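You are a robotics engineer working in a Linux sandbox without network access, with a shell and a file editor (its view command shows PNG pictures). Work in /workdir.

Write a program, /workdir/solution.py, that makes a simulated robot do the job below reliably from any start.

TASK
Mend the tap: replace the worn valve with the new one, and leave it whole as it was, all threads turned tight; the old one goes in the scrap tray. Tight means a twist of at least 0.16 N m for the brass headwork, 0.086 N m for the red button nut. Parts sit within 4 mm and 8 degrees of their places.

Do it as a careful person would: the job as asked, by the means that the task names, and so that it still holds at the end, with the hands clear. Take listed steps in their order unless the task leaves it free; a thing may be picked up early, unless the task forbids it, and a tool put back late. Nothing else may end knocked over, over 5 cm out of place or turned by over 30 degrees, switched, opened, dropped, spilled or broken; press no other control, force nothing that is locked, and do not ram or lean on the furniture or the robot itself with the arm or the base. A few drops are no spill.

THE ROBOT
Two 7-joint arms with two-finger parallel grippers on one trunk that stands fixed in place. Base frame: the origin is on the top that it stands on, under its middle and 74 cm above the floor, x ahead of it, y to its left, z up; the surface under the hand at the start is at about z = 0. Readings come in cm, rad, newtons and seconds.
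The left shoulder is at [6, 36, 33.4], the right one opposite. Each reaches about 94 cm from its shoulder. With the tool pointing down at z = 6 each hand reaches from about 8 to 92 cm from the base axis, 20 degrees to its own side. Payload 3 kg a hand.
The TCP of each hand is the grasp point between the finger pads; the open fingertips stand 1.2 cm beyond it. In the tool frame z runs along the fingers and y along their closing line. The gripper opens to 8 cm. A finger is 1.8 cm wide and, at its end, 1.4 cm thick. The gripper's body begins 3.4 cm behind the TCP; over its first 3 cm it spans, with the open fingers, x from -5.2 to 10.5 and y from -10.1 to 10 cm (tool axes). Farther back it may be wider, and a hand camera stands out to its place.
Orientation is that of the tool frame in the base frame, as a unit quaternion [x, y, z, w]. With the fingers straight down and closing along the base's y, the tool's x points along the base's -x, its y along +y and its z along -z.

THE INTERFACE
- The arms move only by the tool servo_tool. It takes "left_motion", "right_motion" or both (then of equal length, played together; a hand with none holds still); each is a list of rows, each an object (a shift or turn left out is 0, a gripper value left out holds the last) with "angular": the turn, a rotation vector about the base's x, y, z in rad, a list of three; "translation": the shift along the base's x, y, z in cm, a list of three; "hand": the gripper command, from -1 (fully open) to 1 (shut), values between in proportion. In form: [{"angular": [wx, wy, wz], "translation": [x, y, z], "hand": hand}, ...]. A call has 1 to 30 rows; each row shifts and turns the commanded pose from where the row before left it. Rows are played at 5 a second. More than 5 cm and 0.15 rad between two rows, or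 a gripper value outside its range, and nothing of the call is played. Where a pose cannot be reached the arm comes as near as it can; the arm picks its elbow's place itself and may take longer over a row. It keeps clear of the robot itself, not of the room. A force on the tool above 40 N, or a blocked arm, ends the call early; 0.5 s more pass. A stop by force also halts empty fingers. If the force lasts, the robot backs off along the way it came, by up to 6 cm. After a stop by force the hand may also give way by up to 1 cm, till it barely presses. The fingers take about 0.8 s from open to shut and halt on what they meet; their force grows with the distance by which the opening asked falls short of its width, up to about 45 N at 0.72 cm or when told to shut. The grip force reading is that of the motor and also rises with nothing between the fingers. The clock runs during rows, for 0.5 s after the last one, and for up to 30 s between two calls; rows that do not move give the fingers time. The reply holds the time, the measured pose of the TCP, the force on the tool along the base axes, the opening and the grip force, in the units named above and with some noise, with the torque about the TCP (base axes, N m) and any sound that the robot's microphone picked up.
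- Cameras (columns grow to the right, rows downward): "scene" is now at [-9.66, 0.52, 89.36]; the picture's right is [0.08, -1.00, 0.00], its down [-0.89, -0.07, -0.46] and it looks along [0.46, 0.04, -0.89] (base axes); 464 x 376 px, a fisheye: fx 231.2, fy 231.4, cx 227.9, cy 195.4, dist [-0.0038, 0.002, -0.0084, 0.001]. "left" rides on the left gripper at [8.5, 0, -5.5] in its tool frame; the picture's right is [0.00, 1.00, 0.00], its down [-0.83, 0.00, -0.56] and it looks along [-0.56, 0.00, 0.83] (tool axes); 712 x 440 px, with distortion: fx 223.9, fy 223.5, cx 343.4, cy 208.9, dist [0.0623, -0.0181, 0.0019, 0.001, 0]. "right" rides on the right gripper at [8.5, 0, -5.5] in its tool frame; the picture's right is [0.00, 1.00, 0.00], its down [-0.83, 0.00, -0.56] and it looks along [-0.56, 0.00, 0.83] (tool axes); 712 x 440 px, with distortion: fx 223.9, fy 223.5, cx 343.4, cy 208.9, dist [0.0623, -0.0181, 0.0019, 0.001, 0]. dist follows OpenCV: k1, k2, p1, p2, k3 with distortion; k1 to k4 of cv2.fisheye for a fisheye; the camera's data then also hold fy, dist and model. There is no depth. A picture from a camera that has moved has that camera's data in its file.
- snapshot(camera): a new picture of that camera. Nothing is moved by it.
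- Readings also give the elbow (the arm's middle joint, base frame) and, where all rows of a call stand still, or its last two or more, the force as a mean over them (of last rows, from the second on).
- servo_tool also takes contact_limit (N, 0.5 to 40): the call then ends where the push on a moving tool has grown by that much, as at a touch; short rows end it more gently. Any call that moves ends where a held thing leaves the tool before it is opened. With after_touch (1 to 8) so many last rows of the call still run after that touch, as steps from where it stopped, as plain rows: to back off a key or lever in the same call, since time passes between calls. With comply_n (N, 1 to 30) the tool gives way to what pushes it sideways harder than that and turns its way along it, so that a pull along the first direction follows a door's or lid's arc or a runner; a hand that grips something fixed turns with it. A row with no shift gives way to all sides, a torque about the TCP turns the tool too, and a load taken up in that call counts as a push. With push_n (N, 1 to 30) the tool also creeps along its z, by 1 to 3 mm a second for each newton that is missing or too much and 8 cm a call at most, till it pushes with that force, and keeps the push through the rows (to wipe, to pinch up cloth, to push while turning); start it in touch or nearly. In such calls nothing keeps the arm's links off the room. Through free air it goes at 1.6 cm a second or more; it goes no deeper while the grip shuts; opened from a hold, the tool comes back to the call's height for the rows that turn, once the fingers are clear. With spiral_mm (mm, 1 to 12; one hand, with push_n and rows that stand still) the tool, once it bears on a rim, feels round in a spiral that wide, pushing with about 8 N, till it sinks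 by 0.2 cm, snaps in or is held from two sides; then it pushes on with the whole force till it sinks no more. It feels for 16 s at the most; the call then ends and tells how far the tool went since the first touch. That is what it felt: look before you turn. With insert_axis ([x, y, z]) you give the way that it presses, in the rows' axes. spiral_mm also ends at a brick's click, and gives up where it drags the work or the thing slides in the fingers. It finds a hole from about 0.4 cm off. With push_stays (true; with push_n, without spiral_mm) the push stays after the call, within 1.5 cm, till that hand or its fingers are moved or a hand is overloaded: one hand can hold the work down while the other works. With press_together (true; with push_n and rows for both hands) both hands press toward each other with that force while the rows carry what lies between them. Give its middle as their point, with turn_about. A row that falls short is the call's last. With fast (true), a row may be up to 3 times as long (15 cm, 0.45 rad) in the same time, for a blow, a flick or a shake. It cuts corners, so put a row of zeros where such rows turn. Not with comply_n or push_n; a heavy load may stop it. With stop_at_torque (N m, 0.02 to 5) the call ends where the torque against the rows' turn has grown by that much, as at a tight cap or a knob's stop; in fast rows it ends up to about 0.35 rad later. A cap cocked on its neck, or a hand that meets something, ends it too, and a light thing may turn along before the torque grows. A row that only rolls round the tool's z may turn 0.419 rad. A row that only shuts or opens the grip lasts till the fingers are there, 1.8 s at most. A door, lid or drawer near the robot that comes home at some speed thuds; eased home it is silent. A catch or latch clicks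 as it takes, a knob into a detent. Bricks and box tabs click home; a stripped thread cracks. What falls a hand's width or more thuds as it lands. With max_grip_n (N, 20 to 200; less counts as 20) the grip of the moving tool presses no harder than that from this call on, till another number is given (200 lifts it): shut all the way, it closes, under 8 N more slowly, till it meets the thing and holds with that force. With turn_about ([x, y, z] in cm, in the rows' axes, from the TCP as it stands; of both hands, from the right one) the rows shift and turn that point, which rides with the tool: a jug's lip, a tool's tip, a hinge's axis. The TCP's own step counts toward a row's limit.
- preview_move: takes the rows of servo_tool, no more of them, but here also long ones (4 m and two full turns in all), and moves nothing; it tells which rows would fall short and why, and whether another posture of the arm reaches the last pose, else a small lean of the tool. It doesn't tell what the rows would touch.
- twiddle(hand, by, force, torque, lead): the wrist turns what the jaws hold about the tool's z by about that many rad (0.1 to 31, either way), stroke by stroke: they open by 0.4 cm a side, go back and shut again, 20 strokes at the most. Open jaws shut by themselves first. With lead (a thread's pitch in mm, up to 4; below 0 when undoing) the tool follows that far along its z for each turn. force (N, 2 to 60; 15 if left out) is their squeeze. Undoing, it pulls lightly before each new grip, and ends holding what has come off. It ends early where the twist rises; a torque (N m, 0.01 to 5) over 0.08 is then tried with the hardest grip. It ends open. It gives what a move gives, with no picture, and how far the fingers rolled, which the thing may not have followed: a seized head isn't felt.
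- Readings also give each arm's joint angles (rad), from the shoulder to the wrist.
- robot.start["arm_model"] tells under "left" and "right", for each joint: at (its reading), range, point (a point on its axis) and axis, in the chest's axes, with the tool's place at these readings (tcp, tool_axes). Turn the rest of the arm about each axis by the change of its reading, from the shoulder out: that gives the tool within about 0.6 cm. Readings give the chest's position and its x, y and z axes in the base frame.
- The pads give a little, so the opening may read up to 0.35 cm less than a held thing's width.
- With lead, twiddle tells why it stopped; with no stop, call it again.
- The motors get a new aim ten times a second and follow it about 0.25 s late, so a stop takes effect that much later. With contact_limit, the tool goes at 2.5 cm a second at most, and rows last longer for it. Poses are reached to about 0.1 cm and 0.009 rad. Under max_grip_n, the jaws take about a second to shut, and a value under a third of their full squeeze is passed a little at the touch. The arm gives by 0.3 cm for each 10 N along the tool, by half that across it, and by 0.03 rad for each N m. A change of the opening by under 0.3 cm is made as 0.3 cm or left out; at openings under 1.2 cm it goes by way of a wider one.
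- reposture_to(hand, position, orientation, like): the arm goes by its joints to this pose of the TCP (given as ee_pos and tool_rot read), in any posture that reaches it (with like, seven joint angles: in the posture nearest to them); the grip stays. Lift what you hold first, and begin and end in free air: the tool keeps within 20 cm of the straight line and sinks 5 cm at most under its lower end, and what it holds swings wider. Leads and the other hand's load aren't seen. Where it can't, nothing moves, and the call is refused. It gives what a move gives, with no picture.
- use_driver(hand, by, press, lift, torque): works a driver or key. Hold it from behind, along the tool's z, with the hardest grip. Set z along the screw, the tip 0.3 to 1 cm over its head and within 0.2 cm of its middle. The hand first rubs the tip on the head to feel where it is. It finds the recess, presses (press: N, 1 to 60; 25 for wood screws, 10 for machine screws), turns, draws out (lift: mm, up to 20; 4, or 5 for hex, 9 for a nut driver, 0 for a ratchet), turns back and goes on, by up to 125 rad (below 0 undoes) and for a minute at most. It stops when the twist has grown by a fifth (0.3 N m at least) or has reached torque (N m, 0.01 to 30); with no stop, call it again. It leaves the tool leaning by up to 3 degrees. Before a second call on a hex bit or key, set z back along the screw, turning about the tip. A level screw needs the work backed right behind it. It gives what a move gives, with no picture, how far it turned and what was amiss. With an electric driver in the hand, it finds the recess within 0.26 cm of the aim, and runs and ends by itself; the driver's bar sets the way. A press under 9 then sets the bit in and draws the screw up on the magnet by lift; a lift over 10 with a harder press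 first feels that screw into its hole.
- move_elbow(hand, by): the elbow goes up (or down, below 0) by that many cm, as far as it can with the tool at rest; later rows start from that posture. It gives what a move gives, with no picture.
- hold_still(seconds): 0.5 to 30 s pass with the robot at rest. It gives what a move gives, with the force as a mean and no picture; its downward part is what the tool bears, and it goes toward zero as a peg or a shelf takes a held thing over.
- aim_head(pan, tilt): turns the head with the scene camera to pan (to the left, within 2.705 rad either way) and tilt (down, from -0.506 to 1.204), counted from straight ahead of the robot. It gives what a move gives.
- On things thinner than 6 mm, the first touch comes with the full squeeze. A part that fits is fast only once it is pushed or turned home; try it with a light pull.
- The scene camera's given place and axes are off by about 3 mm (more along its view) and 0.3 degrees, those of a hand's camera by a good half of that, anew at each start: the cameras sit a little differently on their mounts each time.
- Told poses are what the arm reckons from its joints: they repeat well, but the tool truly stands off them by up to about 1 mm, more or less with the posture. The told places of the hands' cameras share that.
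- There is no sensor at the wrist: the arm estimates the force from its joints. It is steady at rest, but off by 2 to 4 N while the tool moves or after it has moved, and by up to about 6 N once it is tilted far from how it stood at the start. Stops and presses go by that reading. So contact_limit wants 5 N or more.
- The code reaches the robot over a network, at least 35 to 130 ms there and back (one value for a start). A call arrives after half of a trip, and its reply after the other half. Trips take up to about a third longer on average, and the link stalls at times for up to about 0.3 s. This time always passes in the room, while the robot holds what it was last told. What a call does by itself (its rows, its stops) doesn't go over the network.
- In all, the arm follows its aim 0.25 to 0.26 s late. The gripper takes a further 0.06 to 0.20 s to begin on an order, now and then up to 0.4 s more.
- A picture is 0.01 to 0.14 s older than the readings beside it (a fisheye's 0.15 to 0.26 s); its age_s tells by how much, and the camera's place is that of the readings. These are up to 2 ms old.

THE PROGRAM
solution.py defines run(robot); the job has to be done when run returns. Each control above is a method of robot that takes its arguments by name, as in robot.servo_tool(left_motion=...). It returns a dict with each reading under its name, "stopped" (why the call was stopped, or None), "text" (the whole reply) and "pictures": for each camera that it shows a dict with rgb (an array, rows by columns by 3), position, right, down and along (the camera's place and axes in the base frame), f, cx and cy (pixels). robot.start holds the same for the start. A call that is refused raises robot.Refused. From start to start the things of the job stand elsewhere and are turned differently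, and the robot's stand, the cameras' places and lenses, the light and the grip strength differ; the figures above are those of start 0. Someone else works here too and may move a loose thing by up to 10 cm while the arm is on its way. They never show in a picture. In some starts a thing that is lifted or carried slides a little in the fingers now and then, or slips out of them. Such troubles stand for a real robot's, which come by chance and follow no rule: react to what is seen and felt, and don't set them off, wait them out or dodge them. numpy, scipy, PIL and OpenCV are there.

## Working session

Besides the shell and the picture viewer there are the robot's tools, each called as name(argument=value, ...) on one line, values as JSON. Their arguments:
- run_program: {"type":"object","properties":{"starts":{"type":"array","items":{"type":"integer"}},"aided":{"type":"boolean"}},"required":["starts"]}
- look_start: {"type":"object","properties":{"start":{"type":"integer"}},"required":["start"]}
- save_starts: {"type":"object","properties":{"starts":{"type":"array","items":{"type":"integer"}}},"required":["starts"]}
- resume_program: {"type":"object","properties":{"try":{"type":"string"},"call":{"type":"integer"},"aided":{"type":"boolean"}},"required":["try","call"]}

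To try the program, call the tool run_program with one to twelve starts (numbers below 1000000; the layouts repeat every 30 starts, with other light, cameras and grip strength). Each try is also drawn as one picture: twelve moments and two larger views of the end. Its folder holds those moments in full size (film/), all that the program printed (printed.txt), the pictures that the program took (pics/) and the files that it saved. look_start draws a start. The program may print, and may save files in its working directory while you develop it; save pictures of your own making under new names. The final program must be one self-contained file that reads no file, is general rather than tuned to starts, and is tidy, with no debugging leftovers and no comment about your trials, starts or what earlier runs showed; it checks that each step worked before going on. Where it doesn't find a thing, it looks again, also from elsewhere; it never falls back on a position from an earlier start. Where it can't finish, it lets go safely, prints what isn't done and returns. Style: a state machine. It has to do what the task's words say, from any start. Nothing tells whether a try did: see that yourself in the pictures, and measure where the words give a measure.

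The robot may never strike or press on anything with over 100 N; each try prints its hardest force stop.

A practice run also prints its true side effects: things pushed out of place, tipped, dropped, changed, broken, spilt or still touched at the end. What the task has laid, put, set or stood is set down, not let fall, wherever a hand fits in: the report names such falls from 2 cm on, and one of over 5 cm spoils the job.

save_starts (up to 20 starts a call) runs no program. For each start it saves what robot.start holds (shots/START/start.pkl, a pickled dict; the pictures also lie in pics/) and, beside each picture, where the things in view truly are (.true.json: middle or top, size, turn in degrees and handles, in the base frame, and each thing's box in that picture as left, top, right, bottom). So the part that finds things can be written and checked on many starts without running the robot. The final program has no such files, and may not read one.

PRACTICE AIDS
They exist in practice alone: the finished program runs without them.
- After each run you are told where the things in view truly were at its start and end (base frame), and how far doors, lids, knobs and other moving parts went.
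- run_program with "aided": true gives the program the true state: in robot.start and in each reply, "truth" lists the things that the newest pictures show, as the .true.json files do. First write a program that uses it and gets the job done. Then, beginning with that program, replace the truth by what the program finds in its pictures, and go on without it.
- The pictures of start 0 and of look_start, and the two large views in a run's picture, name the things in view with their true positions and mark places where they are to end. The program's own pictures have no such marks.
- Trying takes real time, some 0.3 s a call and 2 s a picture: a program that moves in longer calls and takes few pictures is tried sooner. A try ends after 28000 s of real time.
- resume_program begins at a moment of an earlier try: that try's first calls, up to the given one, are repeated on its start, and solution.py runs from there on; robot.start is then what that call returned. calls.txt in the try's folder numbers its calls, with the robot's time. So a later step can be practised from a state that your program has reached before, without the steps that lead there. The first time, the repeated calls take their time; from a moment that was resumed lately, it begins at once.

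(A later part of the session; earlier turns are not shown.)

```bash
cd /workdir; cat dev/s/c_things.py dev/s/d_room.py
```

```text
# --------------------------------------------------------------------------------------------------
# The things of the job
# --------------------------------------------------------------------------------------------------

def strokes(lines, spacing):
    """Lines through points, cut into short strokes: an array by stroke, end and axis."""
    pieces = []
    for line in map(np.array, lines):
        for start, end in zip(line, line[1:]):
            points = np.linspace(start, end, int(np.linalg.norm(end - start) / spacing) + 2)
            pieces.append(np.stack([points[:-1], points[1:]], 1))
    return np.concatenate(pieces)


def ring(z, radius, sides=24):
    """A closed line round the upright axis; the radius is that of the circle inside it."""
    angles = (2 * np.arange(sides + 1) + 1) * math.pi / sides
    radius /= math.cos(math.pi / sides)
    return np.stack([radius * np.cos(angles), radius * np.sin(angles), np.full(sides + 1, z)], 1)


def rectangle(length, width):
    return ring(0, 0.5, 4) * [length, width, 1]


class Drawing:
    """A thing that is known by a few lines."""

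    def __init__(self, *lines, spacing=0.4):
        self.lines = strokes(lines, spacing)
        self.span = 1 + np.linalg.norm(self.lines[..., :2], axis=-1).max() + 2 * self.lines[..., 2].max()

    def outline(self, place, eye):
        return place.put(self.lines)


class Solid:
    """A turned part: its rims from the foot up, as (height, radius) or (height, radius, sides), further
    lines on it, the tilts at which it can rest, the turn after which it looks the same again, and the
    turns after which it nearly does."""

    def __init__(self, rims, marks=(), tilts=(0.0,), symmetry=0.0, twins=()):
        self.heights, self.radii = np.array([rim[:2] for rim in rims]).T
        self.height, self.tilts, self.symmetry, self.twins = self.heights[-1], tilts, symmetry, twins
        self.lines = strokes([*(ring(*rim) for rim in rims), *marks], 0.15)
        self.radius = np.linalg.norm(self.lines[..., :2], axis=-1).max()
        self.span = 1 + self.radius + self.height / 2
        self.half = np.array([0, 0, self.height / 2])

    def rest(self, tilt):
        """How high its middle lies over what it rests on."""
        return float(np.max((self.lines[:, 0] - self.half) @ [math.sin(tilt), 0, -math.cos(tilt)]))

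    def outline(self, place, eye):
        """The rims, marks and flanks that can be seen from the eye."""
        eye = place.rot.inv().apply(eye - place.middle) + self.half
        lines = [self.lines]
        for h0, r0, h1, r1 in zip(self.heights, self.radii, self.heights[1:], self.radii[1:]):
            graze = (r0 + (r1 - r0) / max(h1 - h0, 1e-3) * (eye[2] - h0)) / max(math.hypot(*eye[:2]), 1e-3)
            if h1 - h0 > 0.1 and abs(graze) < 1:
                sides = math.atan2(eye[1], eye[0]) + np.array([-1, 1]) * math.acos(graze)
                lines.append(strokes([[point(r0 * heading(side), h0), point(r1 * heading(side), h1)] for side in sides], 0.15))
        lines = np.concatenate(lines)
        rays = eye - lines.mean(1)
        probes = lines.mean(1) + np.geomspace(0.08, 6, 24)[:, None, None] * rays / np.linalg.norm(rays, axis=1)[:, None]
        inside = np.hypot(probes[..., 0], probes[..., 1]) < np.interp(probes[..., 2], self.heights, self.radii, 0, 0) - 0.02
        return place.put(lines[~inside.any(0)] - self.half)

    def evidence(self, plans, place):
        """What speaks for or against a place, besides the outline."""
        return 0.0


class Nut(Solid):
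    """The nut tells which way up it is by its red button."""

    def evidence(self, plans, place):
        button, axis = place.put(ring(0, 0.4) + self.half), place.rot.apply([0, 0, 1])
        reds = [np.mean(plan.sample(plan.tint(RED), button) > 0.25) for plan in plans
                if axis @ (plan.view.origin - place.middle) > 0.25 * np.linalg.norm(plan.view.origin - place.middle)]
        return 0.5 * (np.mean(reds) - 0.5) if reds else 0.0


class Handle(Solid):
    """The handle tells which way up it is by the seams in the underside of its hub."""
    SEAMS = strokes([[[0.45 * x, y, -0.65], [0.9 * x, y, -0.65]] for x in (-1, 1) for y in (-0.54, -0.34, 0.34, 0.54)], 0.1)

    def evidence(self, plans, place):
        if place.tilt == 0:
            return 0.0
        return max(np.mean([plan.score(replace(place, yaw=place.yaw + turn).put(self.SEAMS)) for plan in plans])
                   for turn in (0, QUARTER)) - 0.15


@dataclass(eq=False)
class Part:
    """A part of the tap. Its heights count from its foot."""
    name: str
    shape: Solid
    seat: float             # the level of its foot on the tap
    entry: float            # the level of its foot where it may first meet the tap
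    grip: float             # the TCP's height on it when it is held upright
    width: float            # the opening then
    opening: float          # the opening that passes over it
    side_grip: tuple        # the height at which it is held when it has fallen over, and the opening then
    shoulder: tuple         # the height of a face that the fingertips can feel on the tap, and the opening for that
    turns: int = 0          # of its thread
    pitch: float = 0.0
    squeeze: float = 0.0    # the grip to screw it in with, in N: the fingers slip well above the twist called for

    @property
    def mouth(self):
        """The level of its foot when it stands loose on the tap."""
        return self.seat + self.turns * self.pitch


SPOKE = np.array([[0.97, 0.45, 0.65], [1.6, 0.45, 0.65], [2.3, 0.65, 0.65], [2.72, 0.55, 0.65], [2.9, 0.25, 0.65]])
SPOKES = [Place(np.zeros(3), k * QUARTER).put(np.vstack([SPOKE, SPOKE[::-1] * [1, -1, 1]])) for k in range(4)]

NUT = Part('red button nut',
           Nut([(0, 0.68), (0.22, 0.9), (1.1, 0.9), (1.2, 0.73)], [ring(0, 0.3)], (0, QUARTER, math.pi)),
           seat=15.0, entry=15.6, grip=1.42, width=1.8, opening=2.9, side_grip=(0.6, 1.8), shoulder=(1.2, 0.0),
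           turns=6, pitch=0.095, squeeze=32)
HANDLE = Part('cross handle',
              Handle([(0, 0.96, 4), (1.3, 0.96, 4)], [*SPOKES, ring(0, 0.37, 4), ring(1.3, 0.37, 4)], (0, math.pi), QUARTER),
              seat=13.7, entry=15.6, grip=1.38, width=2.9, opening=6.0, side_grip=(0.65, 5.7), shoulder=(1.3, 1.3))
COLLAR = Part('spindle collar',
              Solid([(0, 1.02), (1.2, 1.02)], [ring(0, 0.62), ring(1.2, 0.62)], (0, QUARTER)),
              seat=12.5, entry=15.6, grip=1.4, width=2.0, opening=3.2, side_grip=(0.6, 2.0), shoulder=(1.2, 1.4))
COVER = Part('bell cover',
             Solid([(0, 2.05), (1.75, 2.05), (2.5, 1.7), (3.0, 0.62)], [ring(0, 1.7)], (0, QUARTER, 2.02, math.pi)),
             seat=9.5, entry=13.4, grip=2.8, width=4.0, opening=5.4, side_grip=(1.1, 4.0), shoulder=(2.95, 1.6))
HEADWORK = Part('brass headwork',
                Solid([(0, 1.1), (0.6, 1.1), (0.6, 1.3, 6), (2.2, 1.3, 6), (2.2, 0.87), (2.8, 0.87), (2.8, 0.52), (4.8, 0.52),
                       (4.8, 0.32, 4), (6.05, 0.32, 4), (6.05, 0.22), (6.7, 0.22)], (), (0, QUARTER, 1.8), math.pi, (TURN / 6, TURN / 3)),
                seat=8.9, entry=11.4, grip=3.6, width=1.75, opening=3.5, side_grip=(4.45, 1.0), shoulder=(2.2, 2.2),
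                turns=3, pitch=0.2, squeeze=200)
NEW_VALVE = Part('new valve',
                 Solid([(0, 1.05), (0.6, 1.05), (0.6, 0.3), (3.3, 0.3)], (), (0, 1.87)),
                 seat=8.1, entry=9.5, grip=2.9, width=0.55, opening=2.4, side_grip=(2.4, 0.55), shoulder=(3.3, 0.0))
WORN_VALVE = replace(NEW_VALVE, name='worn valve')
MENDED = [NEW_VALVE, HEADWORK, COVER, COLLAR, HANDLE, NUT]

BUTTON = Drawing(ring(0, 0.73), spacing=0.1)
PLATE = Drawing(rectangle(16, 14) + [1.5, 0, 0])
TRAY = Drawing(rectangle(12, 13))
BOARD = Drawing(rectangle(10, 10))
TUB = Drawing(rectangle(23, 30))
LEAFLET = Drawing([[8, -21, 15], [0, -21, 0], [0, 21, 0], [8, 21, 15]])
BUTTON_TOP, BODY_TOP, PLATE_TOP, TRAY_RIM, TRAY_FLOOR, BOARD_TOP, TUB_RIM = 16.2, 9.5, 2.3, 2.5, 0.4, 0.9, 9.0


def find_button(views, near, reach):
    """The red button on the whole tap, or None."""
    middle, redness = patch(views, RED, point(near, BUTTON_TOP), reach, 1.3)
    return locate(views, BUTTON, Place(middle), 0.4, cell=0.05) if redness > 0.3 else None


def fit_camera(sightings):
    """The tap's axis and the camera's error that best explain the button's places in uncorrected views."""
    def misses(unknowns):
        button, error = point(unknowns, BUTTON_TOP), np.append(unknowns[2:], [0, 0])
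        pixels = [np.subtract(View(view.picture, error).pixels(button)[:2], view.pixels(place.middle)[:2])
                  for view, place in sightings]
        return np.append(np.ravel(pixels) / 0.6, unknowns[2:] / np.repeat([0.17, 0.003], 3))

    unknowns = least_squares(misses, np.append(sightings[-1][1].xy, np.zeros(6)), loss='soft_l1', f_scale=2.0).x
    return unknowns[:2], np.append(unknowns[2:], [0, 0])


def find_part(views, shape, xy, floors, reach, cell=0.05, tilts=None):
    """The likeliest place and posture of a part that rests near xy on one of these levels."""
    found = []
    for floor, tilt in product(floors, tilts or shape.tilts):
        guess = Place(point(xy, floor + shape.rest(tilt)), 0.0, tilt)
        plans = [Plan(view, guess.middle, reach + shape.span, cell) for view in views]
        if 0 < tilt < math.pi:
            places = [match(plans, shape, guess, reach, yaws) for yaws in np.arange(0, TURN, TURN / 48).reshape(2, -1)]
        else:
            place = match(plans, shape, guess, reach, np.arange(0, shape.symmetry + 0.01, 0.1))
            places = [place, *(match(plans, shape, place, cell, [place.yaw + turn]) for turn in shape.twins)]
        found += [replace(place, score=place.score + shape.evidence(plans, place)) for place in places]
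    return max(found, key=lambda place: place.score)


# --------------------------------------------------------------------------------------------------
# The room: what stands where, and how low the hand may go
# --------------------------------------------------------------------------------------------------

def lattice(*spans, spacing=1.7):
    """Points that fill a box, given by its spans along x, y and z."""
    steps = [np.linspace(low, high, math.ceil(abs(high - low) / spacing) + 1) for low, high in spans]
    return np.stack(np.meshgrid(*steps), -1).reshape(-1, 3)


HAND = np.vstack([lattice((-2, 2), (-10.2, 10.2), (-3.4, -11.5)), lattice((-5.3, -3), (-1.8, 1.8), (-4.6, -8.1)),
                  lattice((7.6, 10.1), (-1.8, 1.8), (-4.9, -6)), lattice((3, 11.2), (-1.8, 1.8), (-6.7, -9.5)),
                  lattice((-4, 4), (-4, 4), (-10, -34), spacing=2.7)])
FINGER = np.vstack([lattice((-0.9, 0.9), (0, 1.4), (TIP, -1.5), spacing=0.5), lattice((-1, 1), (1, 2.6), (-1.6, -3.4), spacing=0.8)])
WRIST = lattice((-5, 5), (-5, 5), (-5, 5), spacing=2.5)
LOOSE_TOP = 7.0
TUB_TOP = 11.5


def finger_depth(lean):
    """How far the TCP has to stay over a level for the fingertips to be just clear of it."""
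    return 0.12 + TIP * math.cos(lean) + 0.9 * abs(math.sin(lean))


def hand_body(pose):
    """Points of the gripper's body and of the wrist, counted from the TCP."""
    inward = (SHOULDER['right'] - pose.pos[:2]) / distance(pose.pos, SHOULDER['right'])
    leaning = pose.rot * orientation(pose.yaw).inv()
    return np.vstack([pose.rot.apply(HAND), leaning.apply(point(8.8 * inward, 21)) + WRIST])


@dataclass
class Block:
    """An upright box on the table. With a slope, its top rises from its near side; a part can lie under its overhang."""
    xy: np.ndarray
    yaw: float
    length: float
    width: float
    top: float
    slope: float = 1e4
    overhang: float = 0.0

    def local(self, points):
        return (points[..., :2] - self.xy) @ np.stack([heading(self.yaw), heading(self.yaw + QUARTER)], 1)

    def gap(self, points):
        """How far outside it the points are, seen from above; below 0 inside."""
        beyond = np.abs(self.local(points)) - [self.length / 2, self.width / 2]
        return np.linalg.norm(np.maximum(beyond, 0), axis=-1) + np.minimum(beyond.max(-1), 0)

    def height(self, points, margin):
        ramp = self.slope * (self.local(points)[..., 0] + self.length / 2 + margin)
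        return np.where(self.gap(points) < margin, np.minimum(self.top, ramp), 0.0)


@dataclass
class Hold:
    """How a part sits in the hand: its middle and axis in the tool frame, and its yaw less the hand's."""
    part: Part
    middle: np.ndarray
    axis: np.ndarray
    spin: float
    width: float
    doubt: float    # how much lower than this it may hang, if it was gripped anyhow

    @classmethod
    def of(cls, part, place, pose, width, doubt=0.0):
        middle, axis = pose.rot.inv().apply([place.middle - pose.pos, place.rot.apply([0, 0, 1])])
        return cls(part, middle, axis, place.yaw - pose.yaw, width, doubt)

    def place(self, pose):
        axis = pose.rot.apply(self.axis)
        tilt = math.acos(np.clip(axis[2], -1, 1))
        yaw = math.atan2(axis[1], axis[0]) if math.sin(tilt) > 0.1 else pose.yaw + self.spin
        return Place(pose.pos + pose.rot.apply(self.middle), yaw, tilt)

    def pose(self, xy, floor, yaw, lean):
        """The pose of the hand at which the part rests on a level at xy."""
        place = self.place(Pose(np.zeros(3), yaw, lean))
        return Pose(point(xy, floor + self.part.shape.rest(place.tilt)) - place.middle, yaw, lean)


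class Room:
    """What is known of the things on the table."""

    def __init__(self):
        self.tap = self.tray = self.board = self.tub = self.leaflet = None
        self.stack = [WORN_VALVE, *MENDED[1:]]
        self.loose = {}
        self.failed = []    # where grips have been tried since the last one that worked
        self.bare = np.zeros((0, 2))
        self.far_edge, self.right_edge = math.inf, -math.inf

    def see_tray(self, views, near, reach):
        """Find the scrap tray by its colour and its rim. Tells whether it showed."""
        away_from_tub = (lambda xy: self.tub_block().gap(xy) > 6) if self.tub else (lambda xy: True)
        middle, _ = patch(views, ORANGE, point(near, TRAY_RIM), reach, 9.0, away_from_tub)
        tray = locate(views, TRAY, Place(middle), 4.0, np.arange(0, math.pi, 0.06), cell=0.15)
        if tray.score > 0.25:
            self.tray = tray
        return tray.score > 0.25

    def see_rest(self, views):
        """Find the spares board, the things that stand in the way, and the bare table."""
        def find(shape, middle, reach, yaws):
            place = locate(views, shape, Place(np.array(middle, float)), reach, yaws)
            place = locate(views, shape, place, 4.0, place.yaw + np.linspace(-0.06, 0.06, 7))
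            return place if place.score > 0.25 else None

        self.board = find(BOARD, [35, 5, BOARD_TOP], 45, np.arange(0, QUARTER, 0.06))
        self.tub = find(TUB, [50, 0, TUB_RIM], 35, np.arange(0, math.pi, 0.03))
        self.leaflet = find(LEAFLET, [45, 40, 0], 25, np.arange(-0.6, 0.6, 0.02))
        plans = [Plan(view, point(self.tap.xy, 0), 55, 0.5) for view in views]
        near = np.linalg.norm(plans[0].xy - self.tap.xy, axis=-1) < 25
        table = np.zeros(near.shape, bool)
        for plan in plans:
            smooth = cv2.erode(np.uint8((plan.steepness < 0.02) & plan.seen), np.ones((2, 2)))
            labels = cv2.connectedComponents(smooth, connectivity=4)[1]
            table |= labels == np.bincount(labels[near & (smooth > 0)], minlength=2)[1:].argmax() + 1
        table = cv2.morphologyEx(np.uint8(table), cv2.MORPH_CLOSE, np.ones((3, 3)))
        self.bare = plans[0].xy[::2, ::2][cv2.distanceTransform(table, cv2.DIST_L2, 3)[::2, ::2] > 8]
        self.far_edge = max(self.bare[:, 0].max() + 4, self.tub.xy[0] + 11.5 if self.tub else 0)
        self.right_edge = self.bare[:, 1].min() - 4

    def tub_block(self):
        return Block(self.tub.xy, self.tub.yaw, 23.5, 30.5, TUB_RIM, overhang=1.5)

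    def tray_block(self):
        return Block(self.tray.xy, self.tray.yaw, 12, 13, TRAY_FLOOR)

    def loose_block(self, part):
        place, shape = self.loose[part], part.shape
        length = 2 * shape.rest(abs(QUARTER - place.tilt))
        return Block(place.xy, place.yaw, length, 2 * shape.radius, place.middle[2] + shape.rest(place.tilt))

    def floors(self):
        """The blocks that a part can rest on."""
        floors = [Block(self.tap.xy + 1.5 * heading(self.tap.yaw), self.tap.yaw, 16, 14, PLATE_TOP)]
        if self.tray:
            floors.append(self.tray_block())
        if self.board:
            floors.append(Block(self.board.xy, self.board.yaw, 10, 10, BOARD_TOP))
        return floors

    def levels(self, xy):
        """The levels that a part at xy may rest on; near an edge there are two."""
        return sorted({max(float(floor.height(xy, margin)) for floor in self.floors()) for margin in (-0.8, 0.8)})

    def blocks(self, without=None):
        tap, top = self.tap, max([BODY_TOP] + [part.seat + part.shape.height for part in self.stack])
        across = 6.0 if HANDLE in self.stack else 4.4
        blocks = [*self.floors(), Block(tap.xy, tap.yaw, across, across, top),
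                  Block(tap.xy + 4 * heading(tap.yaw), tap.yaw, 8, 2.6, BODY_TOP)]
        if self.tray:
            for yaw, (out, width) in zip(self.tray.yaw + QUARTER * np.arange(4), [(5.85, 13), (6.35, 12)] * 2):
                blocks.append(Block(self.tray.xy + out * heading(yaw), yaw, 0.7, width, TRAY_RIM))
        if self.tub:
            blocks += [self.tub_block(), Block(self.tub.xy, self.tub.yaw, 17, 24, TUB_TOP)]
        if self.leaflet:
            blocks.append(Block(self.leaflet.xy + 9.7 * heading(self.leaflet.yaw), self.leaflet.yaw, 19.4, 43, 27, 1.9))
        return blocks + [self.loose_block(part) for part in self.loose if part is not without]

    def lowest(self, pose, opening, floor=0.0, margin=0.3, without=None, hold=None):
        """The lowest level of the TCP at which the hand is clear of the blocks and of a level floor."""
        finger = FINGER + [0, opening / 2, 0]
        fingers = pose.rot.apply(np.vstack([finger, finger * [1, -1, 1]]))
        groups = [(hand_body(pose), margin + 0.7, 0.3), (fingers, margin, 0.08)]
        if hold:
            shape = hold.part.shape
            groups.append((hold.place(pose).put(shape.lines[::3, 0] - shape.half) - pose.pos, margin + 0.7, 0.3))
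        blocks = [block for block in self.blocks(without) if block.gap(pose.pos) < 20 + 25 * abs(pose.lean)]
        return max(np.max(np.max([block.height(points + pose.pos, around) for block in blocks], 0, initial=floor) + over - points[:, 2])
                   for points, around, over in groups)

    def clear_of_wall(self, start, end):
        """Whether the hand keeps off the wall behind the table's far edge on its way between two poses."""
        return all(pose.pos[0] + hand_body(pose)[:, 0].max() < self.far_edge + 2.5 for pose in start.way_to(end, 10))

    def free_spots(self, part):
        """Places on the bare table for a part. The best are near the tap, leave room for the hand, are easy to
        reach, and have no way over the tub between them and the tap."""
        spots = self.bare
        to_tap, to_right, to_left, to_trunk = (np.linalg.norm(spots - xy, axis=1)
                                               for xy in (self.tap.xy, SHOULDER['right'], SHOULDER['left'], 0))
        crowding = [(13.5 if block.top > 4.2 else 6.2 + part.shape.radius) - block.gap(spots) for block in self.blocks(without=part)]
        faults = [*crowding, 36 - to_right, to_right - 63, 28 - to_left, 28 - to_trunk,
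                  spots[:, 0] + 13 - self.far_edge, self.right_edge + 10 - spots[:, 1]]
        if self.tub:
            faults.append(4 - self.tub_block().gap(np.linspace(self.tap.xy, spots, 20)).min(0))
        order = np.argsort(to_tap + 2 * np.sum(np.maximum(faults, 0) ** 2, 0))
        return spots[order][np.max(crowding, 0)[order] < 4.5]

    def tap_points(self):
        """Points round the whole tap."""
        return np.vstack([ring(PLATE_TOP, 2.3), ring(BUTTON_TOP, 3.3)]) + point(self.tap.xy, 0)

    def neighbours(self, xy, reach, without=None):
        """The loose parts of the tap within reach of xy, the nearest first."""
        parts = [part for part in MENDED if part in self.loose and part is not without and distance(self.loose[part].xy, xy) < reach]
        return sorted(parts, key=lambda part: distance(self.loose[part].xy, xy))

    def failures(self, xy):
        return sum(distance(xy, other) < 1.5 for other in self.failed)

    def in_tray(self, part):
        return part in self.loose and self.tray_block().gap(self.loose[part].xy) < -0.8

    def could_lie_at(self, xy, part, views):
        """Whether something that shows at xy could be this part: it is on the table, is not the robot, the tray's
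        rim or another part, has not been gripped at in vain, and is not hidden behind a block in all the views."""
        if xy[0] > self.far_edge or xy[1] < self.right_edge or min(distance(xy, foot) for foot in [(0, 0), *SHOULDER.values()]) < 14:
            return False
        if -0.9 < self.tray_block().gap(xy) < 0.5 or self.failures(xy) > 3:
            return False
        others = [self.loose_block(other) for other, place in self.loose.items() if other is not part and place.score]
        if any(distance(xy, block.xy) < max(block.length, block.width) / 2 + 0.3 for block in others):
            return False
        rays = [np.linspace(point(xy, PLATE_TOP + 0.5), view.origin, 40) for view in views]
        return any(all(np.all(block.height(ray, 0.3 - block.overhang) < ray[:, 2]) for block in self.blocks(without=part)) for ray in rays)
```

```bash
cd /workdir; cat dev/s/b_see.py; cat dev/lg.sh dev/lc.sh; dev/mk2.sh z_dev.py x3.py
```

```text
# --------------------------------------------------------------------------------------------------
# Seeing. A picture of the hand camera is redrawn as the plan of a level plane. Things are found by
# laying the outline that they would have on the edges in that plan.
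# --------------------------------------------------------------------------------------------------

class View:
    """A picture of the hand camera, put right by the error of the camera's told place.

    The error is a shift and a turn in the camera's own axes, then a shift along the base's x and y."""

    def __init__(self, picture, error):
        self.picture = picture
        told = np.array([picture['right'], picture['down'], picture['along']], float).T
        self.origin = np.asarray(picture['position'], float) + told @ error[:3] + point(error[6:], 0)
        self.axes = told @ Rotation.from_rotvec(error[3:6]).as_matrix()

    def pixels(self, points):
        """Where points show in the picture, and whether they do so clear of the fingers."""
        picture = self.picture
        k1, k2, p1, p2, k3 = picture['dist']
        local = (points - self.origin) @ self.axes
        depth = np.maximum(local[..., 2], 1e-3)
        x, y = local[..., 0] / depth, local[..., 1] / depth
        square = np.minimum(x * x + y * y, 4.0)
        gain = 1 + square * (k1 + square * (k2 + square * k3))
        u = picture['cx'] + picture['f'] * (x * gain + 2 * p1 * x * y + p2 * (square + 2 * x * x))
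        v = picture['cy'] + picture['fy'] * (y * gain + 2 * p2 * x * y + p1 * (square + 2 * y * y))
        rows, columns = picture['rgb'].shape[:2]
        return u, v, (square < 3.3) & (y < 0.24) & (u > 1) & (u < columns - 2) & (v > 1) & (v < rows - 2)

    def cast(self, points, z):
        """Where the rays from the camera through the points meet the level z."""
        rays = points - self.origin
        return self.origin[:2] + rays[..., :2] * (z - self.origin[2]) / rays[..., 2:]


class Plan:
    """A view redrawn on a level square round a middle. Its rows go along x, its columns along y."""

    def __init__(self, view, middle, half, cell):
        self.view, self.z, self.cell, self.corner = view, middle[2], cell, middle[:2] - half
        steps = np.arange(round(2 * half / cell) + 1) * cell
        self.xy = self.corner + np.stack(np.meshgrid(steps, steps, indexing='ij'), -1)
        points = np.dstack([self.xy, np.full(self.xy.shape[:2], self.z)])
        u, v, self.seen = view.pixels(points)
        cells_a_pixel = np.linalg.norm(points - view.origin, axis=-1) / view.picture['f'] / cell
        blur = max(0.7, 0.5 / cells_a_pixel[len(steps) // 2, len(steps) // 2])
        smooth = cv2.GaussianBlur(np.asarray(view.picture['rgb'], np.float32), (0, 0), blur)
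        rgb = cv2.remap(smooth, np.float32(u), np.float32(v), cv2.INTER_CUBIC, borderMode=cv2.BORDER_REPLICATE)
        self.tone = np.log(rgb.clip(0, 255) + 12)
        scale = np.float32(np.maximum(cells_a_pixel, 1) * self.seen / 8)[..., None]
        along_x, along_y = (cv2.Sobel(self.tone, cv2.CV_32F, *order) * scale for order in ((0, 1), (1, 0)))
        self.steepness = np.sqrt(np.mean(along_x ** 2 + along_y ** 2, -1))
        slopes = np.dstack([np.mean(along_x ** 2 - along_y ** 2, -1), np.mean(2 * along_x * along_y, -1)])
        self.edges, self.ridges = (slopes / (self.steepness ** 2 + full ** 2)[..., None] for full in (0.03, 0.15))

    def tint(self, mix):
        """A mix of red over green and green over blue, which does not change with the brightness."""
        return np.float32(-np.diff(self.tone, axis=-1) @ mix * self.seen)

    def sample(self, field, points):
        """The values of a field on this plan where the points show."""
        return map_coordinates(field, ((self.view.cast(points, self.z) - self.corner) / self.cell).T, order=1)

    def wanted(self, outline):
        """The edge value that each stroke of an outline calls for, weighted by its length."""
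        run = np.diff(self.view.cast(outline, self.z), axis=1)[:, 0]
        length, doubled = np.linalg.norm(run, axis=1), 2 * np.arctan2(run[:, 1], run[:, 0])
        return -np.stack([np.cos(doubled), np.sin(doubled)], 1) * (length / length.sum())[:, None]

    def score(self, outline, sharp=False):
        """How well the edges follow an outline, from about 0 to 1. Sharp favours their steepest line."""
        field, wanted = self.ridges if sharp else self.edges, self.wanted(outline)
        return float(sum(self.sample(field[..., k], outline.mean(1)) @ wanted[:, k] for k in (0, 1)))

    def slide(self, outline, cells):
        """The scores of an outline shifted by up to so many cells either way."""
        places = np.round((self.view.cast(outline.mean(1), self.z) - self.corner) / self.cell).astype(int)
        low, size = places.min(0), np.ptp(places, axis=0) + 1
        stencil = np.zeros((*size, 2), np.float32)
        np.add.at(stencil, tuple((places - low).T), self.wanted(outline))
        crop = np.float32([[1, 0, cells - low[1]], [0, 1, cells - low[0]]])
        window = cv2.warpAffine(self.edges, crop, tuple(int(n) for n in size[::-1] + 2 * cells))
        return cv2.matchTemplate(window, stencil, cv2.TM_CCORR)


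RED, ORANGE, BRASS = (1.0, -1.5), (1.0, 0.3), (-1.2, 1.0)


@dataclass
class Place:
    """A thing's middle, its yaw, how far its axis tilts towards that yaw, and how well it showed."""
    middle: np.ndarray
    yaw: float = 0.0
    tilt: float = 0.0
    score: float = 0.0

    @property
    def xy(self):
        return self.middle[:2]

    @property
    def rot(self):
        return Rotation.from_euler('yz', [self.tilt, self.yaw])

    def put(self, points):
        """Points given in the thing's own axes, in the base frame."""
        return points @ self.rot.as_matrix().T + self.middle


def match(plans, shape, guess, reach, yaws=(0.0,)):
    """Where within reach of a guess, and at which of the yaws, a shape lies best on the edges."""
    cell = plans[0].cell
    cells, place = math.ceil(reach / cell), replace(guess, score=-math.inf)
    for yaw in yaws:
        scores = sum(plan.slide(shape.outline(replace(guess, yaw=yaw), plan.view.origin), cells) for plan in plans)
        if scores.max() > place.score:
            shift = (np.array(np.unravel_index(scores.argmax(), scores.shape)) - cells) * cell
            place = Place(guess.middle + point(shift, 0), yaw, guess.tilt, scores.max())

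    def fit(change, sharp=True):
        moved = Place(place.middle + point(change, 0), change[2])
        return np.mean([plan.score(moved.put(outline), sharp) for plan, outline in zip(plans, outlines)])

    simplex = np.vstack([np.zeros(3), np.diag([2 * cell, 2 * cell, 0.04])])
    for _ in range(2):
        outlines = [shape.outline(place, plan.view.origin) - place.middle for plan in plans]
        best = minimize(lambda change: -fit(change), simplex[0], method='Nelder-Mead',
                        options={'initial_simplex': simplex, 'xatol': 0.005, 'fatol': 0.002}).x
        place = Place(place.middle + point(best, 0), place.yaw + best[2], place.tilt, fit(best, False))
    return place


def locate(views, shape, guess, reach, yaws=(0.0,), cell=0.25):
    """Match a shape in views."""
    return match([Plan(view, guess.middle, reach + shape.span, cell) for view in views], shape, guess, reach, yaws)


def patch(views, mix, middle, half, size, allowed=lambda xy: True):
    """The middle of the patch of that size in which the views show most of a tint, and how much that is."""
    plans = [Plan(view, middle, half, size / 9) for view in views]
    votes = sum(cv2.GaussianBlur(plan.tint(mix).clip(0, 1), (0, 0), 2.5) for plan in plans) * allowed(plans[0].xy)
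    return point(plans[0].xy.reshape(-1, 2)[votes.argmax()], middle[2]), votes.max()


def oddities(views, earlier, middle, screen):
    """The places where small things stand out in all the views, from their surroundings and from earlier views
    if there are any. Those that stand out most and lie near the middle come first. What lies behind the
    screen, a cloud of points, does not count."""
    logs, count = 0.0, 0
    for view, before in zip(views, earlier or [None] * len(views)):
        plan = Plan(view, middle, 45, 0.16)
        hull = cv2.convexHull(np.int32((view.cast(screen, plan.z) - plan.corner) / plan.cell))
        tone, seen = plan.tone, plan.seen & (cv2.fillConvexPoly(np.zeros(plan.seen.shape, np.uint8), hull, 1).T == 0)
        if before:
            old = Plan(before, middle, 45, 0.16)
            tone, seen = tone - old.tone + 3, seen & old.seen
        odd = np.abs(tone - cv2.medianBlur(np.uint8(np.clip(40 * tone, 0, 255)), 31) / 40).max(-1)
        logs, count = logs + seen * np.log(cv2.GaussianBlur(odd * seen, (0, 0), 4) + 0.02), count + seen
    odd = np.float32((count > 0) * np.exp(logs / np.maximum(count, 1) - np.linalg.norm(plan.xy - middle[:2], axis=-1) / 40))
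    peaks = (odd == cv2.dilate(odd, np.ones((17, 17)))) & (odd > 0.08)
    return plan.xy[peaks][np.argsort(-odd[peaks])]
#!/bin/bash
# top-level log of a run between two sim times
awk -v a=${2:-0} -v b=${3:-9999} '/^ *[0-9]+\.[0-9] [A-Z]/{t=$1} t>=a&&t<=b&&!/^      /{print}' /workdir/runs/$1/log.txt | sed 's/ previews.*//' | cut -c1-${4:-170}
#!/bin/bash
# all lines of a run's log between two sim times
awk -v a=$2 -v b=$3 '/^ *[0-9]+\.[0-9] [A-Z]/{t=$1} /^      \. /{t=$2} t>=a&&t<=b&&!/centre/{print}' /workdir/runs/$1/log.txt | sed 's/ previews.*//; s/^      //; s/ T -\?[0-9.]* / /' | cut -c1-${4:-200}
1581 /workdir/solution.py
```

run_program(starts=[64,69,70,71,72,73])

```text
start 64: the program ran to its end; ended at 1829 s after 1572 calls; force stops 2, the hardest at 40 N; side effects: none; picture: runs/036_start64/film.png
truly, at the start (base frame, cm): pillar tap middle [29.4, 15.2, 4.8], turned -114.0 degrees; new valve middle [22.7, 35.0, 2.6], turned -89.0 degrees; bell cover middle [30.8, 14.6, 11.0], turned -114.0 degrees; black spindle collar middle [30.8, 14.6, 13.1], turned -114.0 degrees; cross handle middle [30.8, 14.6, 14.4], turned -114.0 degrees; red button nut middle [30.8, 14.6, 15.6], turned -114.0 degrees; scrap top [23.7, -16.5, 0.4], turned -78.0 degrees; tap leaflet middle [43.1, 52.2, 13.3], turned -87.0 degrees; orange t-shirt middle [54.3, 13.9, 3.6], its own corners (two of the hem, then the upper outer ends) [[46.4, 13.5, 0.5], [53.6, 14.3, 0.5], [59.2, 4.1, 0.5], [48.8, 21.6, 0.5]], the middle of its top edge [62.7, 11.6, 0.9], 21% lying open; white washing tub middle [54.0, 13.0, 4.5], turned -90.0 degrees; spares board middle [22.7, 35.0, 0.5], turned -89.0 degrees
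truly, at the end (base frame, cm): pillar tap middle [29.4, 15.2, 4.8], turned -114.0 degrees; new valve middle [30.8, 14.6, 9.8], turned -89.0 degrees; bell cover middle [30.7, 14.7, 11.0], turned -55.0 degrees; black spindle collar middle [42.7, -34.6, -69.9], turned 167.0 degrees; cross handle middle [39.7, -15.4, 0.7], turned -144.0 degrees; brass headwork middle [30.8, 14.6, 12.3], turned -108.0 degrees; red button nut middle [27.6, -1.5, 0.6], turned -45.0 degrees; worn valve middle [24.9, -15.3, 2.1], turned -113.0 degrees; scrap top [23.7, -16.3, 0.4], turned -77.0 degrees; tap leaflet middle [43.1, 52.2, 13.3], turned -87.0 degrees; scrap tray middle [23.7, -16.3, 1.3], turned -77.0 degrees
brass headwork: injected drop
brass headwork: looking for it
new valve: it found no way there; nothing moved
new valve: it found no way there; nothing moved
new valve: it found no way there; nothing moved
new valve: it found no way there; nothing moved
new valve: it found no way there; nothing moved
new valve: it found no way there; nothing moved
new valve: it found no way there; nothing moved
brass headwork: injected drop
spindle collar: looking for it
spindle collar: stopped in row 11 (right hand): the force on the tool changed by as much as was asked; the commanded pose now lies on the row's line, as far along as the tool got
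brass headwork: looking for it
brass headwork: looking for it
brass headwork: it found no way there; nothing moved
brass headwork: it found no way there; nothing moved
brass headwork: it found no way there; nothing moved
bell cover: injected drop
bell cover: looking for it
bell cover: the hand cannot get there
spindle collar: looking for it
spindle collar: it is not between the fingers
spindle collar: looking for it
spindle collar: stopped in row 12 (right hand): the force on the tool changed by as much as was asked; the commanded pose now lies on the row's line, as far along as the tool got
spindle collar: looking for it
spindle collar: the hand cannot get there
spindle collar: looking for it
spindle collar: the hand cannot get there
spindle collar: looking for it
spindle collar: the hand cannot get there
spindle collar: looking for it
spindle collar: stopped in row 11 (right hand): the force on the tool changed by as much as was asked; the commanded pose now lies on the row's line, as far along as the tool got
spindle collar: looking for it
spindle collar: stopped in row 12 (right hand): the force on the tool changed by as much as was asked; the commanded pose now lies on the row's line, as far along as the tool got
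spindle collar: looking for it
spindle collar: stopped in row 11 (right hand): the force on the tool passed its limit at 40 N (the readings are from after the stop); the commanded pose is now the measured one
Not done: the spindle collar is not fitted, the cross handle is not fitted, the red button nut is not fitted

start 69: the program ran to its end; ended at 1269 s after 1022 calls; force stops 0; side effects: none; picture: runs/036_start69/film.png
truly, at the start (base frame, cm): pillar tap middle [20.2, 15.2, 4.8], turned -172.0 degrees; bell cover middle [20.4, 13.7, 11.0], turned -172.0 degrees; cross handle middle [20.4, 13.7, 14.4], turned -172.0 degrees; scrap top [27.5, -17.7, 0.4], turned -79.0 degrees; tap leaflet middle [44.2, 51.3, 13.3], turned -92.0 degrees; orange t-shirt middle [54.3, 13.9, 3.6], its own corners (two of the hem, then the upper outer ends) [[46.4, 13.5, 0.5], [53.6, 14.3, 0.5], [59.2, 4.1, 0.5], [48.8, 21.6, 0.5]], the middle of its top edge [62.7, 11.6, 0.9], 21% lying open; white washing tub middle [54.0, 13.0, 4.5], turned -90.0 degrees; spares board middle [22.0, 37.0, 0.5], turned -90.0 degrees
truly, at the end (base frame, cm): pillar tap middle [20.2, 15.2, 4.8], turned -172.0 degrees; bell cover middle [20.5, 13.8, 11.0], turned -144.0 degrees; cross handle middle [20.4, 13.7, 14.4], turned 95.0 degrees; worn valve middle [28.4, -16.7, 2.1], turned 158.0 degrees; scrap top [26.9, -17.7, 0.4], turned -79.0 degrees; scrap tray middle [26.9, -17.7, 1.3], turned -79.0 degrees; tap leaflet middle [44.2, 51.3, 13.3], turned -92.0 degrees
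bell cover: injected drop
bell cover: looking for it
brass headwork: injected drop
brass headwork: looking for it
brass headwork: the hand cannot get there
bell cover: stopped in row 14 (right hand): the force on the tool changed by as much as was asked; the commanded pose now lies on the row's line, as far along as the tool got
bell cover: it found no way there; nothing moved
spindle collar: injected drop
spindle collar: looking for it
The tap is mended and the worn valve is in the scrap tray.

start 70: the program ran to its end; ended at 1377 s after 898 calls; force stops 2, the hardest at 40 N; side effects: none; picture: runs/036_start70/film.png
truly, at the start (base frame, cm): pillar tap middle [32.5, 6.6, 4.8], turned -110.0 degrees; new valve middle [32.0, 32.0, 2.6], turned -90.0 degrees; bell cover middle [33.9, 6.1, 11.0], turned -110.0 degrees; black spindle collar middle [33.9, 6.1, 13.1], turned -110.0 degrees; cross handle middle [33.9, 6.1, 14.4], turned -110.0 degrees; red button nut middle [33.9, 6.1, 15.6], turned -110.0 degrees; scrap top [35.6, -20.7, 0.4], turned -81.0 degrees; orange t-shirt middle [64.3, 8.9, 3.6], its own corners (two of the hem, then the upper outer ends) [[56.4, 8.5, 0.5], [63.6, 9.3, 0.5], [69.2, -0.9, 0.5], [58.8, 16.6, 0.5]], the middle of its top edge [72.7, 6.6, 0.9], 21% lying open; tap leaflet middle [53.8, 47.0, 13.3], turned -90.0 degrees; white washing tub middle [64.0, 8.0, 4.5], turned -90.0 degrees
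truly, at the end (base frame, cm): pillar tap middle [32.5, 6.5, 4.8], turned -110.0 degrees; new valve middle [33.9, 6.1, 9.8], turned -86.0 degrees; bell cover middle [33.9, 6.0, 11.0], turned -110.0 degrees; black spindle collar middle [33.9, 6.1, 13.1], turned -110.0 degrees; cross handle middle [33.9, 6.0, 14.4], turned 156.0 degrees; red button nut middle [33.9, 6.0, 15.6], turned -11.0 degrees; worn valve middle [37.1, -20.1, 2.1], turned -131.0 degrees; scrap top [35.6, -20.6, 0.4], turned -81.0 degrees; scrap tray middle [35.6, -20.6, 1.3], turned -81.0 degrees; tap leaflet middle [53.8, 47.0, 13.3], turned -90.0 degrees
worn valve: injected drop
worn valve: looking for it
brass headwork: injected drop
brass headwork: looking for it
brass headwork: it found no way there; nothing moved
brass headwork: it found no way there; nothing moved
brass headwork: it found no way there; nothing moved
brass headwork: it found no way there; nothing moved
brass headwork: stopped in row 13 (right hand): the held thing left the tool; the commanded pose is now the measured one
brass headwork: it does not come off its thread
bell cover: it is not between the fingers
bell cover: looking for it
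cross handle: injected drop
cross handle: looking for it
The tap is mended and the worn valve is in the scrap tray.

start 71: the program ran to its end; ended at 2304 s after 1749 calls; force stops 0; side effects: none; picture: runs/036_start71/film.png
truly, at the start (base frame, cm): pillar tap middle [25.5, 23.6, 4.8], turned -119.0 degrees; new valve middle [27.5, 41.2, 2.6], turned -92.0 degrees; bell cover middle [26.8, 22.9, 11.0], turned -119.0 degrees; black spindle collar middle [26.8, 22.9, 13.1], turned -119.0 degrees; cross handle middle [26.8, 22.9, 14.4], turned -119.0 degrees; red button nut middle [26.8, 22.9, 15.6], turned -119.0 degrees; scrap top [29.1, -13.9, 0.4], turned -110.0 degrees; tap leaflet middle [49.1, 56.9, 13.3], turned -86.0 degrees; spares board middle [27.5, 41.2, 0.5], turned -92.0 degrees; orange t-shirt middle [59.3, 18.9, 3.6], its own corners (two of the hem, then the upper outer ends) [[51.4, 18.5, 0.5], [58.6, 19.3, 0.5], [64.2, 9.1, 0.5], [53.8, 26.6, 0.5]], the middle of its top edge [67.7, 16.6, 0.9], 21% lying open
truly, at the end (base frame, cm): pillar tap middle [25.5, 23.6, 4.8], turned -119.0 degrees; new valve middle [26.8, 23.0, 9.8], turned -91.0 degrees; bell cover middle [44.0, -12.4, 1.5], turned -81.0 degrees; black spindle collar middle [53.4, -13.0, 0.6], turned 87.0 degrees; cross handle middle [34.9, -0.3, 0.7], turned -149.0 degrees; brass headwork middle [29.0, 3.6, 1.3], turned -70.0 degrees; red button nut middle [28.0, 5.8, 0.6], turned -41.0 degrees; worn valve middle [30.4, -12.8, 2.1], turned -119.0 degrees; scrap top [29.1, -13.9, 0.4], turned -110.0 degrees; scrap tray middle [29.1, -13.9, 1.3], turned -110.0 degrees; tap leaflet middle [49.1, 56.9, 13.3], turned -86.0 degrees
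bell cover: injected drop
bell cover: looking for it
brass headwork: injected drop
brass headwork: looking for it
brass headwork: looking for it
brass headwork: looking for it
brass headwork: looking for it
brass headwork: looking for it
brass headwork: looking for it
brass headwork: looking for it
brass headwork: looking for it
brass headwork: looking for it
brass headwork: looking for it
brass headwork: looking for it
brass headwork: looking for it
brass headwork: looking for it
brass headwork: looking for it
brass headwork: looking for it
brass headwork: looking for it
brass headwork: looking for it
brass headwork: looking for it
brass headwork: looking for it
brass headwork: looking for it
brass headwork: looking for it
brass headwork: stopped in row 8 (right hand): the held thing left the tool; the commanded pose is now the measured one
Not done: the brass headwork is not fitted, the bell cover is not fitted, the spindle collar is not fitted, the cross handle is not fitted, the red button nut is not fitted

start 72: the program ran to its end; ended at 1202 s after 990 calls; force stops 1, the hardest at 40 N; side effects: none; picture: runs/036_start72/film.png
truly, at the start (base frame, cm): pillar tap middle [18.8, 9.5, 4.8], turned -70.0 degrees; new valve middle [22.0, 37.0, 2.6], turned -90.0 degrees; bell cover middle [20.2, 10.0, 11.0], turned -70.0 degrees; black spindle collar middle [20.2, 10.0, 13.1], turned -70.0 degrees; cross handle middle [20.2, 10.0, 14.4], turned -70.0 degrees; scrap top [26.1, -14.9, 0.4], turned -88.0 degrees; orange t-shirt middle [54.3, 13.9, 3.6], its own corners (two of the hem, then the upper outer ends) [[46.4, 13.5, 0.5], [53.6, 14.3, 0.5], [59.2, 4.1, 0.5], [48.8, 21.6, 0.5]], the middle of its top edge [62.7, 11.6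, 0.9], 21% lying open; tap leaflet middle [44.2, 53.4, 13.3], turned -87.0 degrees; white washing tub middle [54.0, 13.0, 4.5], turned -90.0 degrees
truly, at the end (base frame, cm): pillar tap middle [18.8, 9.5, 4.8], turned -70.0 degrees; new valve middle [20.1, 10.0, 9.8], turned 57.0 degrees; bell cover middle [21.1, -8.1, 2.0], turned 127.0 degrees; black spindle collar middle [30.1, 21.0, 0.6], turned -70.0 degrees; cross handle middle [42.1, -15.9, 0.7], turned -70.0 degrees; brass headwork middle [20.2, 10.0, 12.3], turned 16.0 degrees; red button nut middle [29.1, -1.9, 0.6], turned -1.0 degrees; worn valve middle [27.5, -14.5, 2.1], turned -68.0 degrees; scrap top [26.2, -15.5, 0.4], turned -85.0 degrees; scrap tray middle [26.2, -15.5, 1.3], turned -85.0 degrees; tap leaflet middle [44.2, 53.4, 13.3], turned -87.0 degrees
bell cover: injected drop
bell cover: looking for it
new valve: injected drop
new valve: looking for it
bell cover: the hand cannot get there
bell cover: it found no way there; nothing moved
bell cover: it found no way there; nothing moved
bell cover: it found no way there; nothing moved
bell cover: looking for it
bell cover: it found no way there; nothing moved
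bell cover: it found no way there; nothing moved
bell cover: it found no way there; nothing moved
bell cover: it found no way there; nothing moved
bell cover: it found no way there; nothing moved
bell cover: it found no way there; nothing moved
bell cover: it found no way there; nothing moved
bell cover: it found no way there; nothing moved
bell cover: it found no way there; nothing moved
bell cover: looking for it
bell cover: stopped in row 10 (right hand): the force on the tool changed by as much as was asked; the commanded pose now lies on the row's line, as far along as the tool got
bell cover: injected drop
Not done: the bell cover is not fitted, the spindle collar is not fitted, the cross handle is not fitted, the red button nut is not fitted

start 73: the program ran to its end; ended at 1582 s after 1331 calls; force stops 0; side effects: none; picture: runs/036_start73/film.png
truly, at the start (base frame, cm): pillar tap middle [19.9, 17.8, 4.8], turned -66.0 degrees; new valve middle [27.0, 37.0, 2.6], turned -90.0 degrees; bell cover middle [21.2, 18.4, 11.0], turned -66.0 degrees; black spindle collar middle [21.2, 18.4, 13.1], turned -66.0 degrees; cross handle middle [21.2, 18.4, 14.4], turned -66.0 degrees; red button nut middle [21.2, 18.4, 15.6], turned -66.0 degrees; scrap top [28.2, -14.9, 0.4], turned -109.0 degrees; tap leaflet middle [48.9, 52.7, 13.3], turned -85.0 degrees; spares board middle [27.0, 37.0, 0.5], turned -90.0 degrees; orange t-shirt middle [59.3, 13.9, 3.6], its own corners (two of the hem, then the upper outer ends) [[51.4, 13.5, 0.5], [58.6, 14.3, 0.5], [64.2, 4.1, 0.5], [53.8, 21.6, 0.5]], the middle of its top edge [67.7, 11.6, 0.9], 21% lying open; white washing tub middle [59.0, 13.0, 4.5], turned -90.0 degrees
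truly, at the end (base frame, cm): pillar tap middle [19.9, 17.8, 4.8], turned -66.0 degrees; new valve middle [21.2, 18.4, 9.8], turned -90.0 degrees; bell cover middle [21.2, 18.4, 11.0], turned -9.0 degrees; black spindle collar middle [46.4, 4.3, 0.6], turned 107.0 degrees; cross handle middle [34.5, -1.1, 0.7], turned -46.0 degrees; red button nut middle [29.1, 4.4, 0.6], turned 2.0 degrees; worn valve middle [29.4, -14.0, 2.1], turned -22.0 degrees; scrap top [28.2, -14.9, 0.4], turned -109.0 degrees; scrap tray middle [28.2, -14.9, 1.3], turned -109.0 degrees; tap leaflet middle [48.9, 52.7, 13.3], turned -85.0 degrees
worn valve: injected drop
worn valve: looking for it
new valve: it found no way there; nothing moved
new valve: it found no way there; nothing moved
new valve: it found no way there; nothing moved
bell cover: injected drop
spindle collar: looking for it
bell cover: looking for it
spindle collar: looking for it
spindle collar: the hand cannot get there
spindle collar: the hand cannot get there
spindle collar: the hand cannot get there
spindle collar: the hand cannot get there
spindle collar: looking for it
spindle collar: it is not between the fingers
spindle collar: looking for it
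spindle collar: the hand cannot get there
spindle collar: looking for it
spindle collar: it is not between the fingers
spindle collar: looking for it
spindle collar: it is not between the fingers
spindle collar: looking for it
spindle collar: it is not between the fingers
spindle collar: looking for it
spindle collar: the hand cannot get there
spindle collar: looking for it
spindle collar: it is nowhere to be seen
Not done: the spindle collar is not fitted, the cross handle is not fitted, the red button nut is not fitted
```

```bash
cd /workdir; for r in 036_start64 036_start69 036_start70 036_start72 036_start73; do echo == $r; grep -n -B4 -m1 "found no way" runs/$r/log.txt | cut -c1-230; done
```

```text
== 036_start64
308-      .  410.6 servo 3   [22.73, 34.89, 5.4] F [0.1, -1.7, -1.6] T -0.01 w 0.54 q [0.7, 1.3, 1.0, 1.3, -1.1, 1.2, 1.0] 
309- 410.6 FIT new valve previews 37 cpu 34
310-      .  413.3 servo 3   [22.77, 34.89, 9.31] F [-1.3, -0.6, -0.5] T -0.01 w 0.54 q [0.6, 1.2, 1.1, 1.3, -1.1, 1.2, 1.0] 
311-      .  414.1 servo 15   [22.76, 34.9, 9.3] F [-1.3, -0.6, -0.5] T -0.02 w 0.54 q [0.6, 1.2, 1.1, 1.3, -1.1, 1.2, 1.0] 
312:   TROUBLE in first_in_reach : it found no way there; nothing moved
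== 036_start69
673-      .  902.6 servo 3   [49.76, -26.3, 3.55] F [1.8, 0.3, -0.4] T 0.07 w 4.1 q [1.3, 0.7, -0.8, 2.5, 0.3, 0.2, 1.5] 
674- 902.6 SET_DOWN bell cover previews 274 cpu 89
675-      .  904.0 servo 4   [49.73, -26.35, 14.54] F [0.5, 0.5, -1.0] T 0.1 w 4.1 q [1.8, 0.5, -1.4, 2.6, 0.1, 0.5, 1.5] 
676-      .  906.1 servo 8   [36.08, -10.11, 27.99] F [1.8, -1.7, 1.1] T 0.11 w 4.1 q [2.7, 0.9, -1.9, 2.5, 0.4, 1.2, 1.6] 
677:   TROUBLE in set_down : it found no way there; nothing moved
== 036_start70
416-      .  535.8 servo 4   [50.32, -3.74, 5.21] F [0.9, 1.6, -1.0] T -0.04 w 1.74 q [1.4, 0.7, -0.7, 2.4, 0.0, -0.2, 0.9] 
417- 535.8 SET_DOWN brass headwork previews 29 cpu 45
418-      .  537.3 servo 4   [50.33, -3.8, 16.24] F [-0.3, 1.2, -0.2] T -0.06 w 1.74 q [1.8, 0.5, -1.1, 2.5, 0.0, 0.0, 0.8] 
419-      .  539.3 servo 6   [36.02, -9.92, 27.98] F [0.4, 1.0, -2.0] T -0.14 w 1.74 q [2.9, 1.3, -1.9, 2.8, 1.2, 0.9, 0.1] 
420:   TROUBLE in set_down : it found no way there; nothing moved
== 036_start72
577-      .  756.5 servo 3   [64.64, -14.23, 3.14] F [-0.6, -2.9, -1.4] T 0.28 w 2.39 q [0.7, 0.8, -0.3, 2.1, 0.5, -0.2, 0.0] 
578- 756.5 SET_DOWN bell cover previews 197 cpu 57
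579-      .  758.0 servo 4   [64.62, -14.16, 14.24] F [-1.2, -1.3, -2.1] T 0.1 w 2.39 q [1.1, 0.5, -0.6, 2.2, 0.6, 0.1, 0.0] 
580-      .  760.6 servo 10   [35.96, -10.07, 28.06] F [-0.1, -2.8, 0.8] T 0.31 w 2.39 q [2.9, 1.2, -1.9, 2.8, 1.1, 0.9, 0.1] 
581:   TROUBLE in set_down : it found no way there; nothing moved
== 036_start73
330-      .  440.6 servo 3   [26.99, 36.93, 5.3] F [0.1, -0.1, 0.0] T -0.16 w 0.54 q [0.7, 1.4, 1.1, 1.1, -1.2, 1.2, -0.3] 
331- 440.6 FIT new valve previews 29 cpu 34
332-      .  445.2 servo 3   [26.97, 36.99, 13.2] F [0.3, 0.2, -0.1] T 0.01 w 0.54 q [0.6, 1.5, 1.5, 1.1, -1.5, 1.5, -0.2] 
333-      .  448.9 servo 15   [36.0, -10.02, 27.95] F [0.1, -1.1, 0.3] T 0.04 w 0.54 q [-1.0, 1.4, 2.0, 2.5, -1.2, 1.7, -0.4] 
334:   TROUBLE in first_in_reach : it found no way there; nothing moved
```

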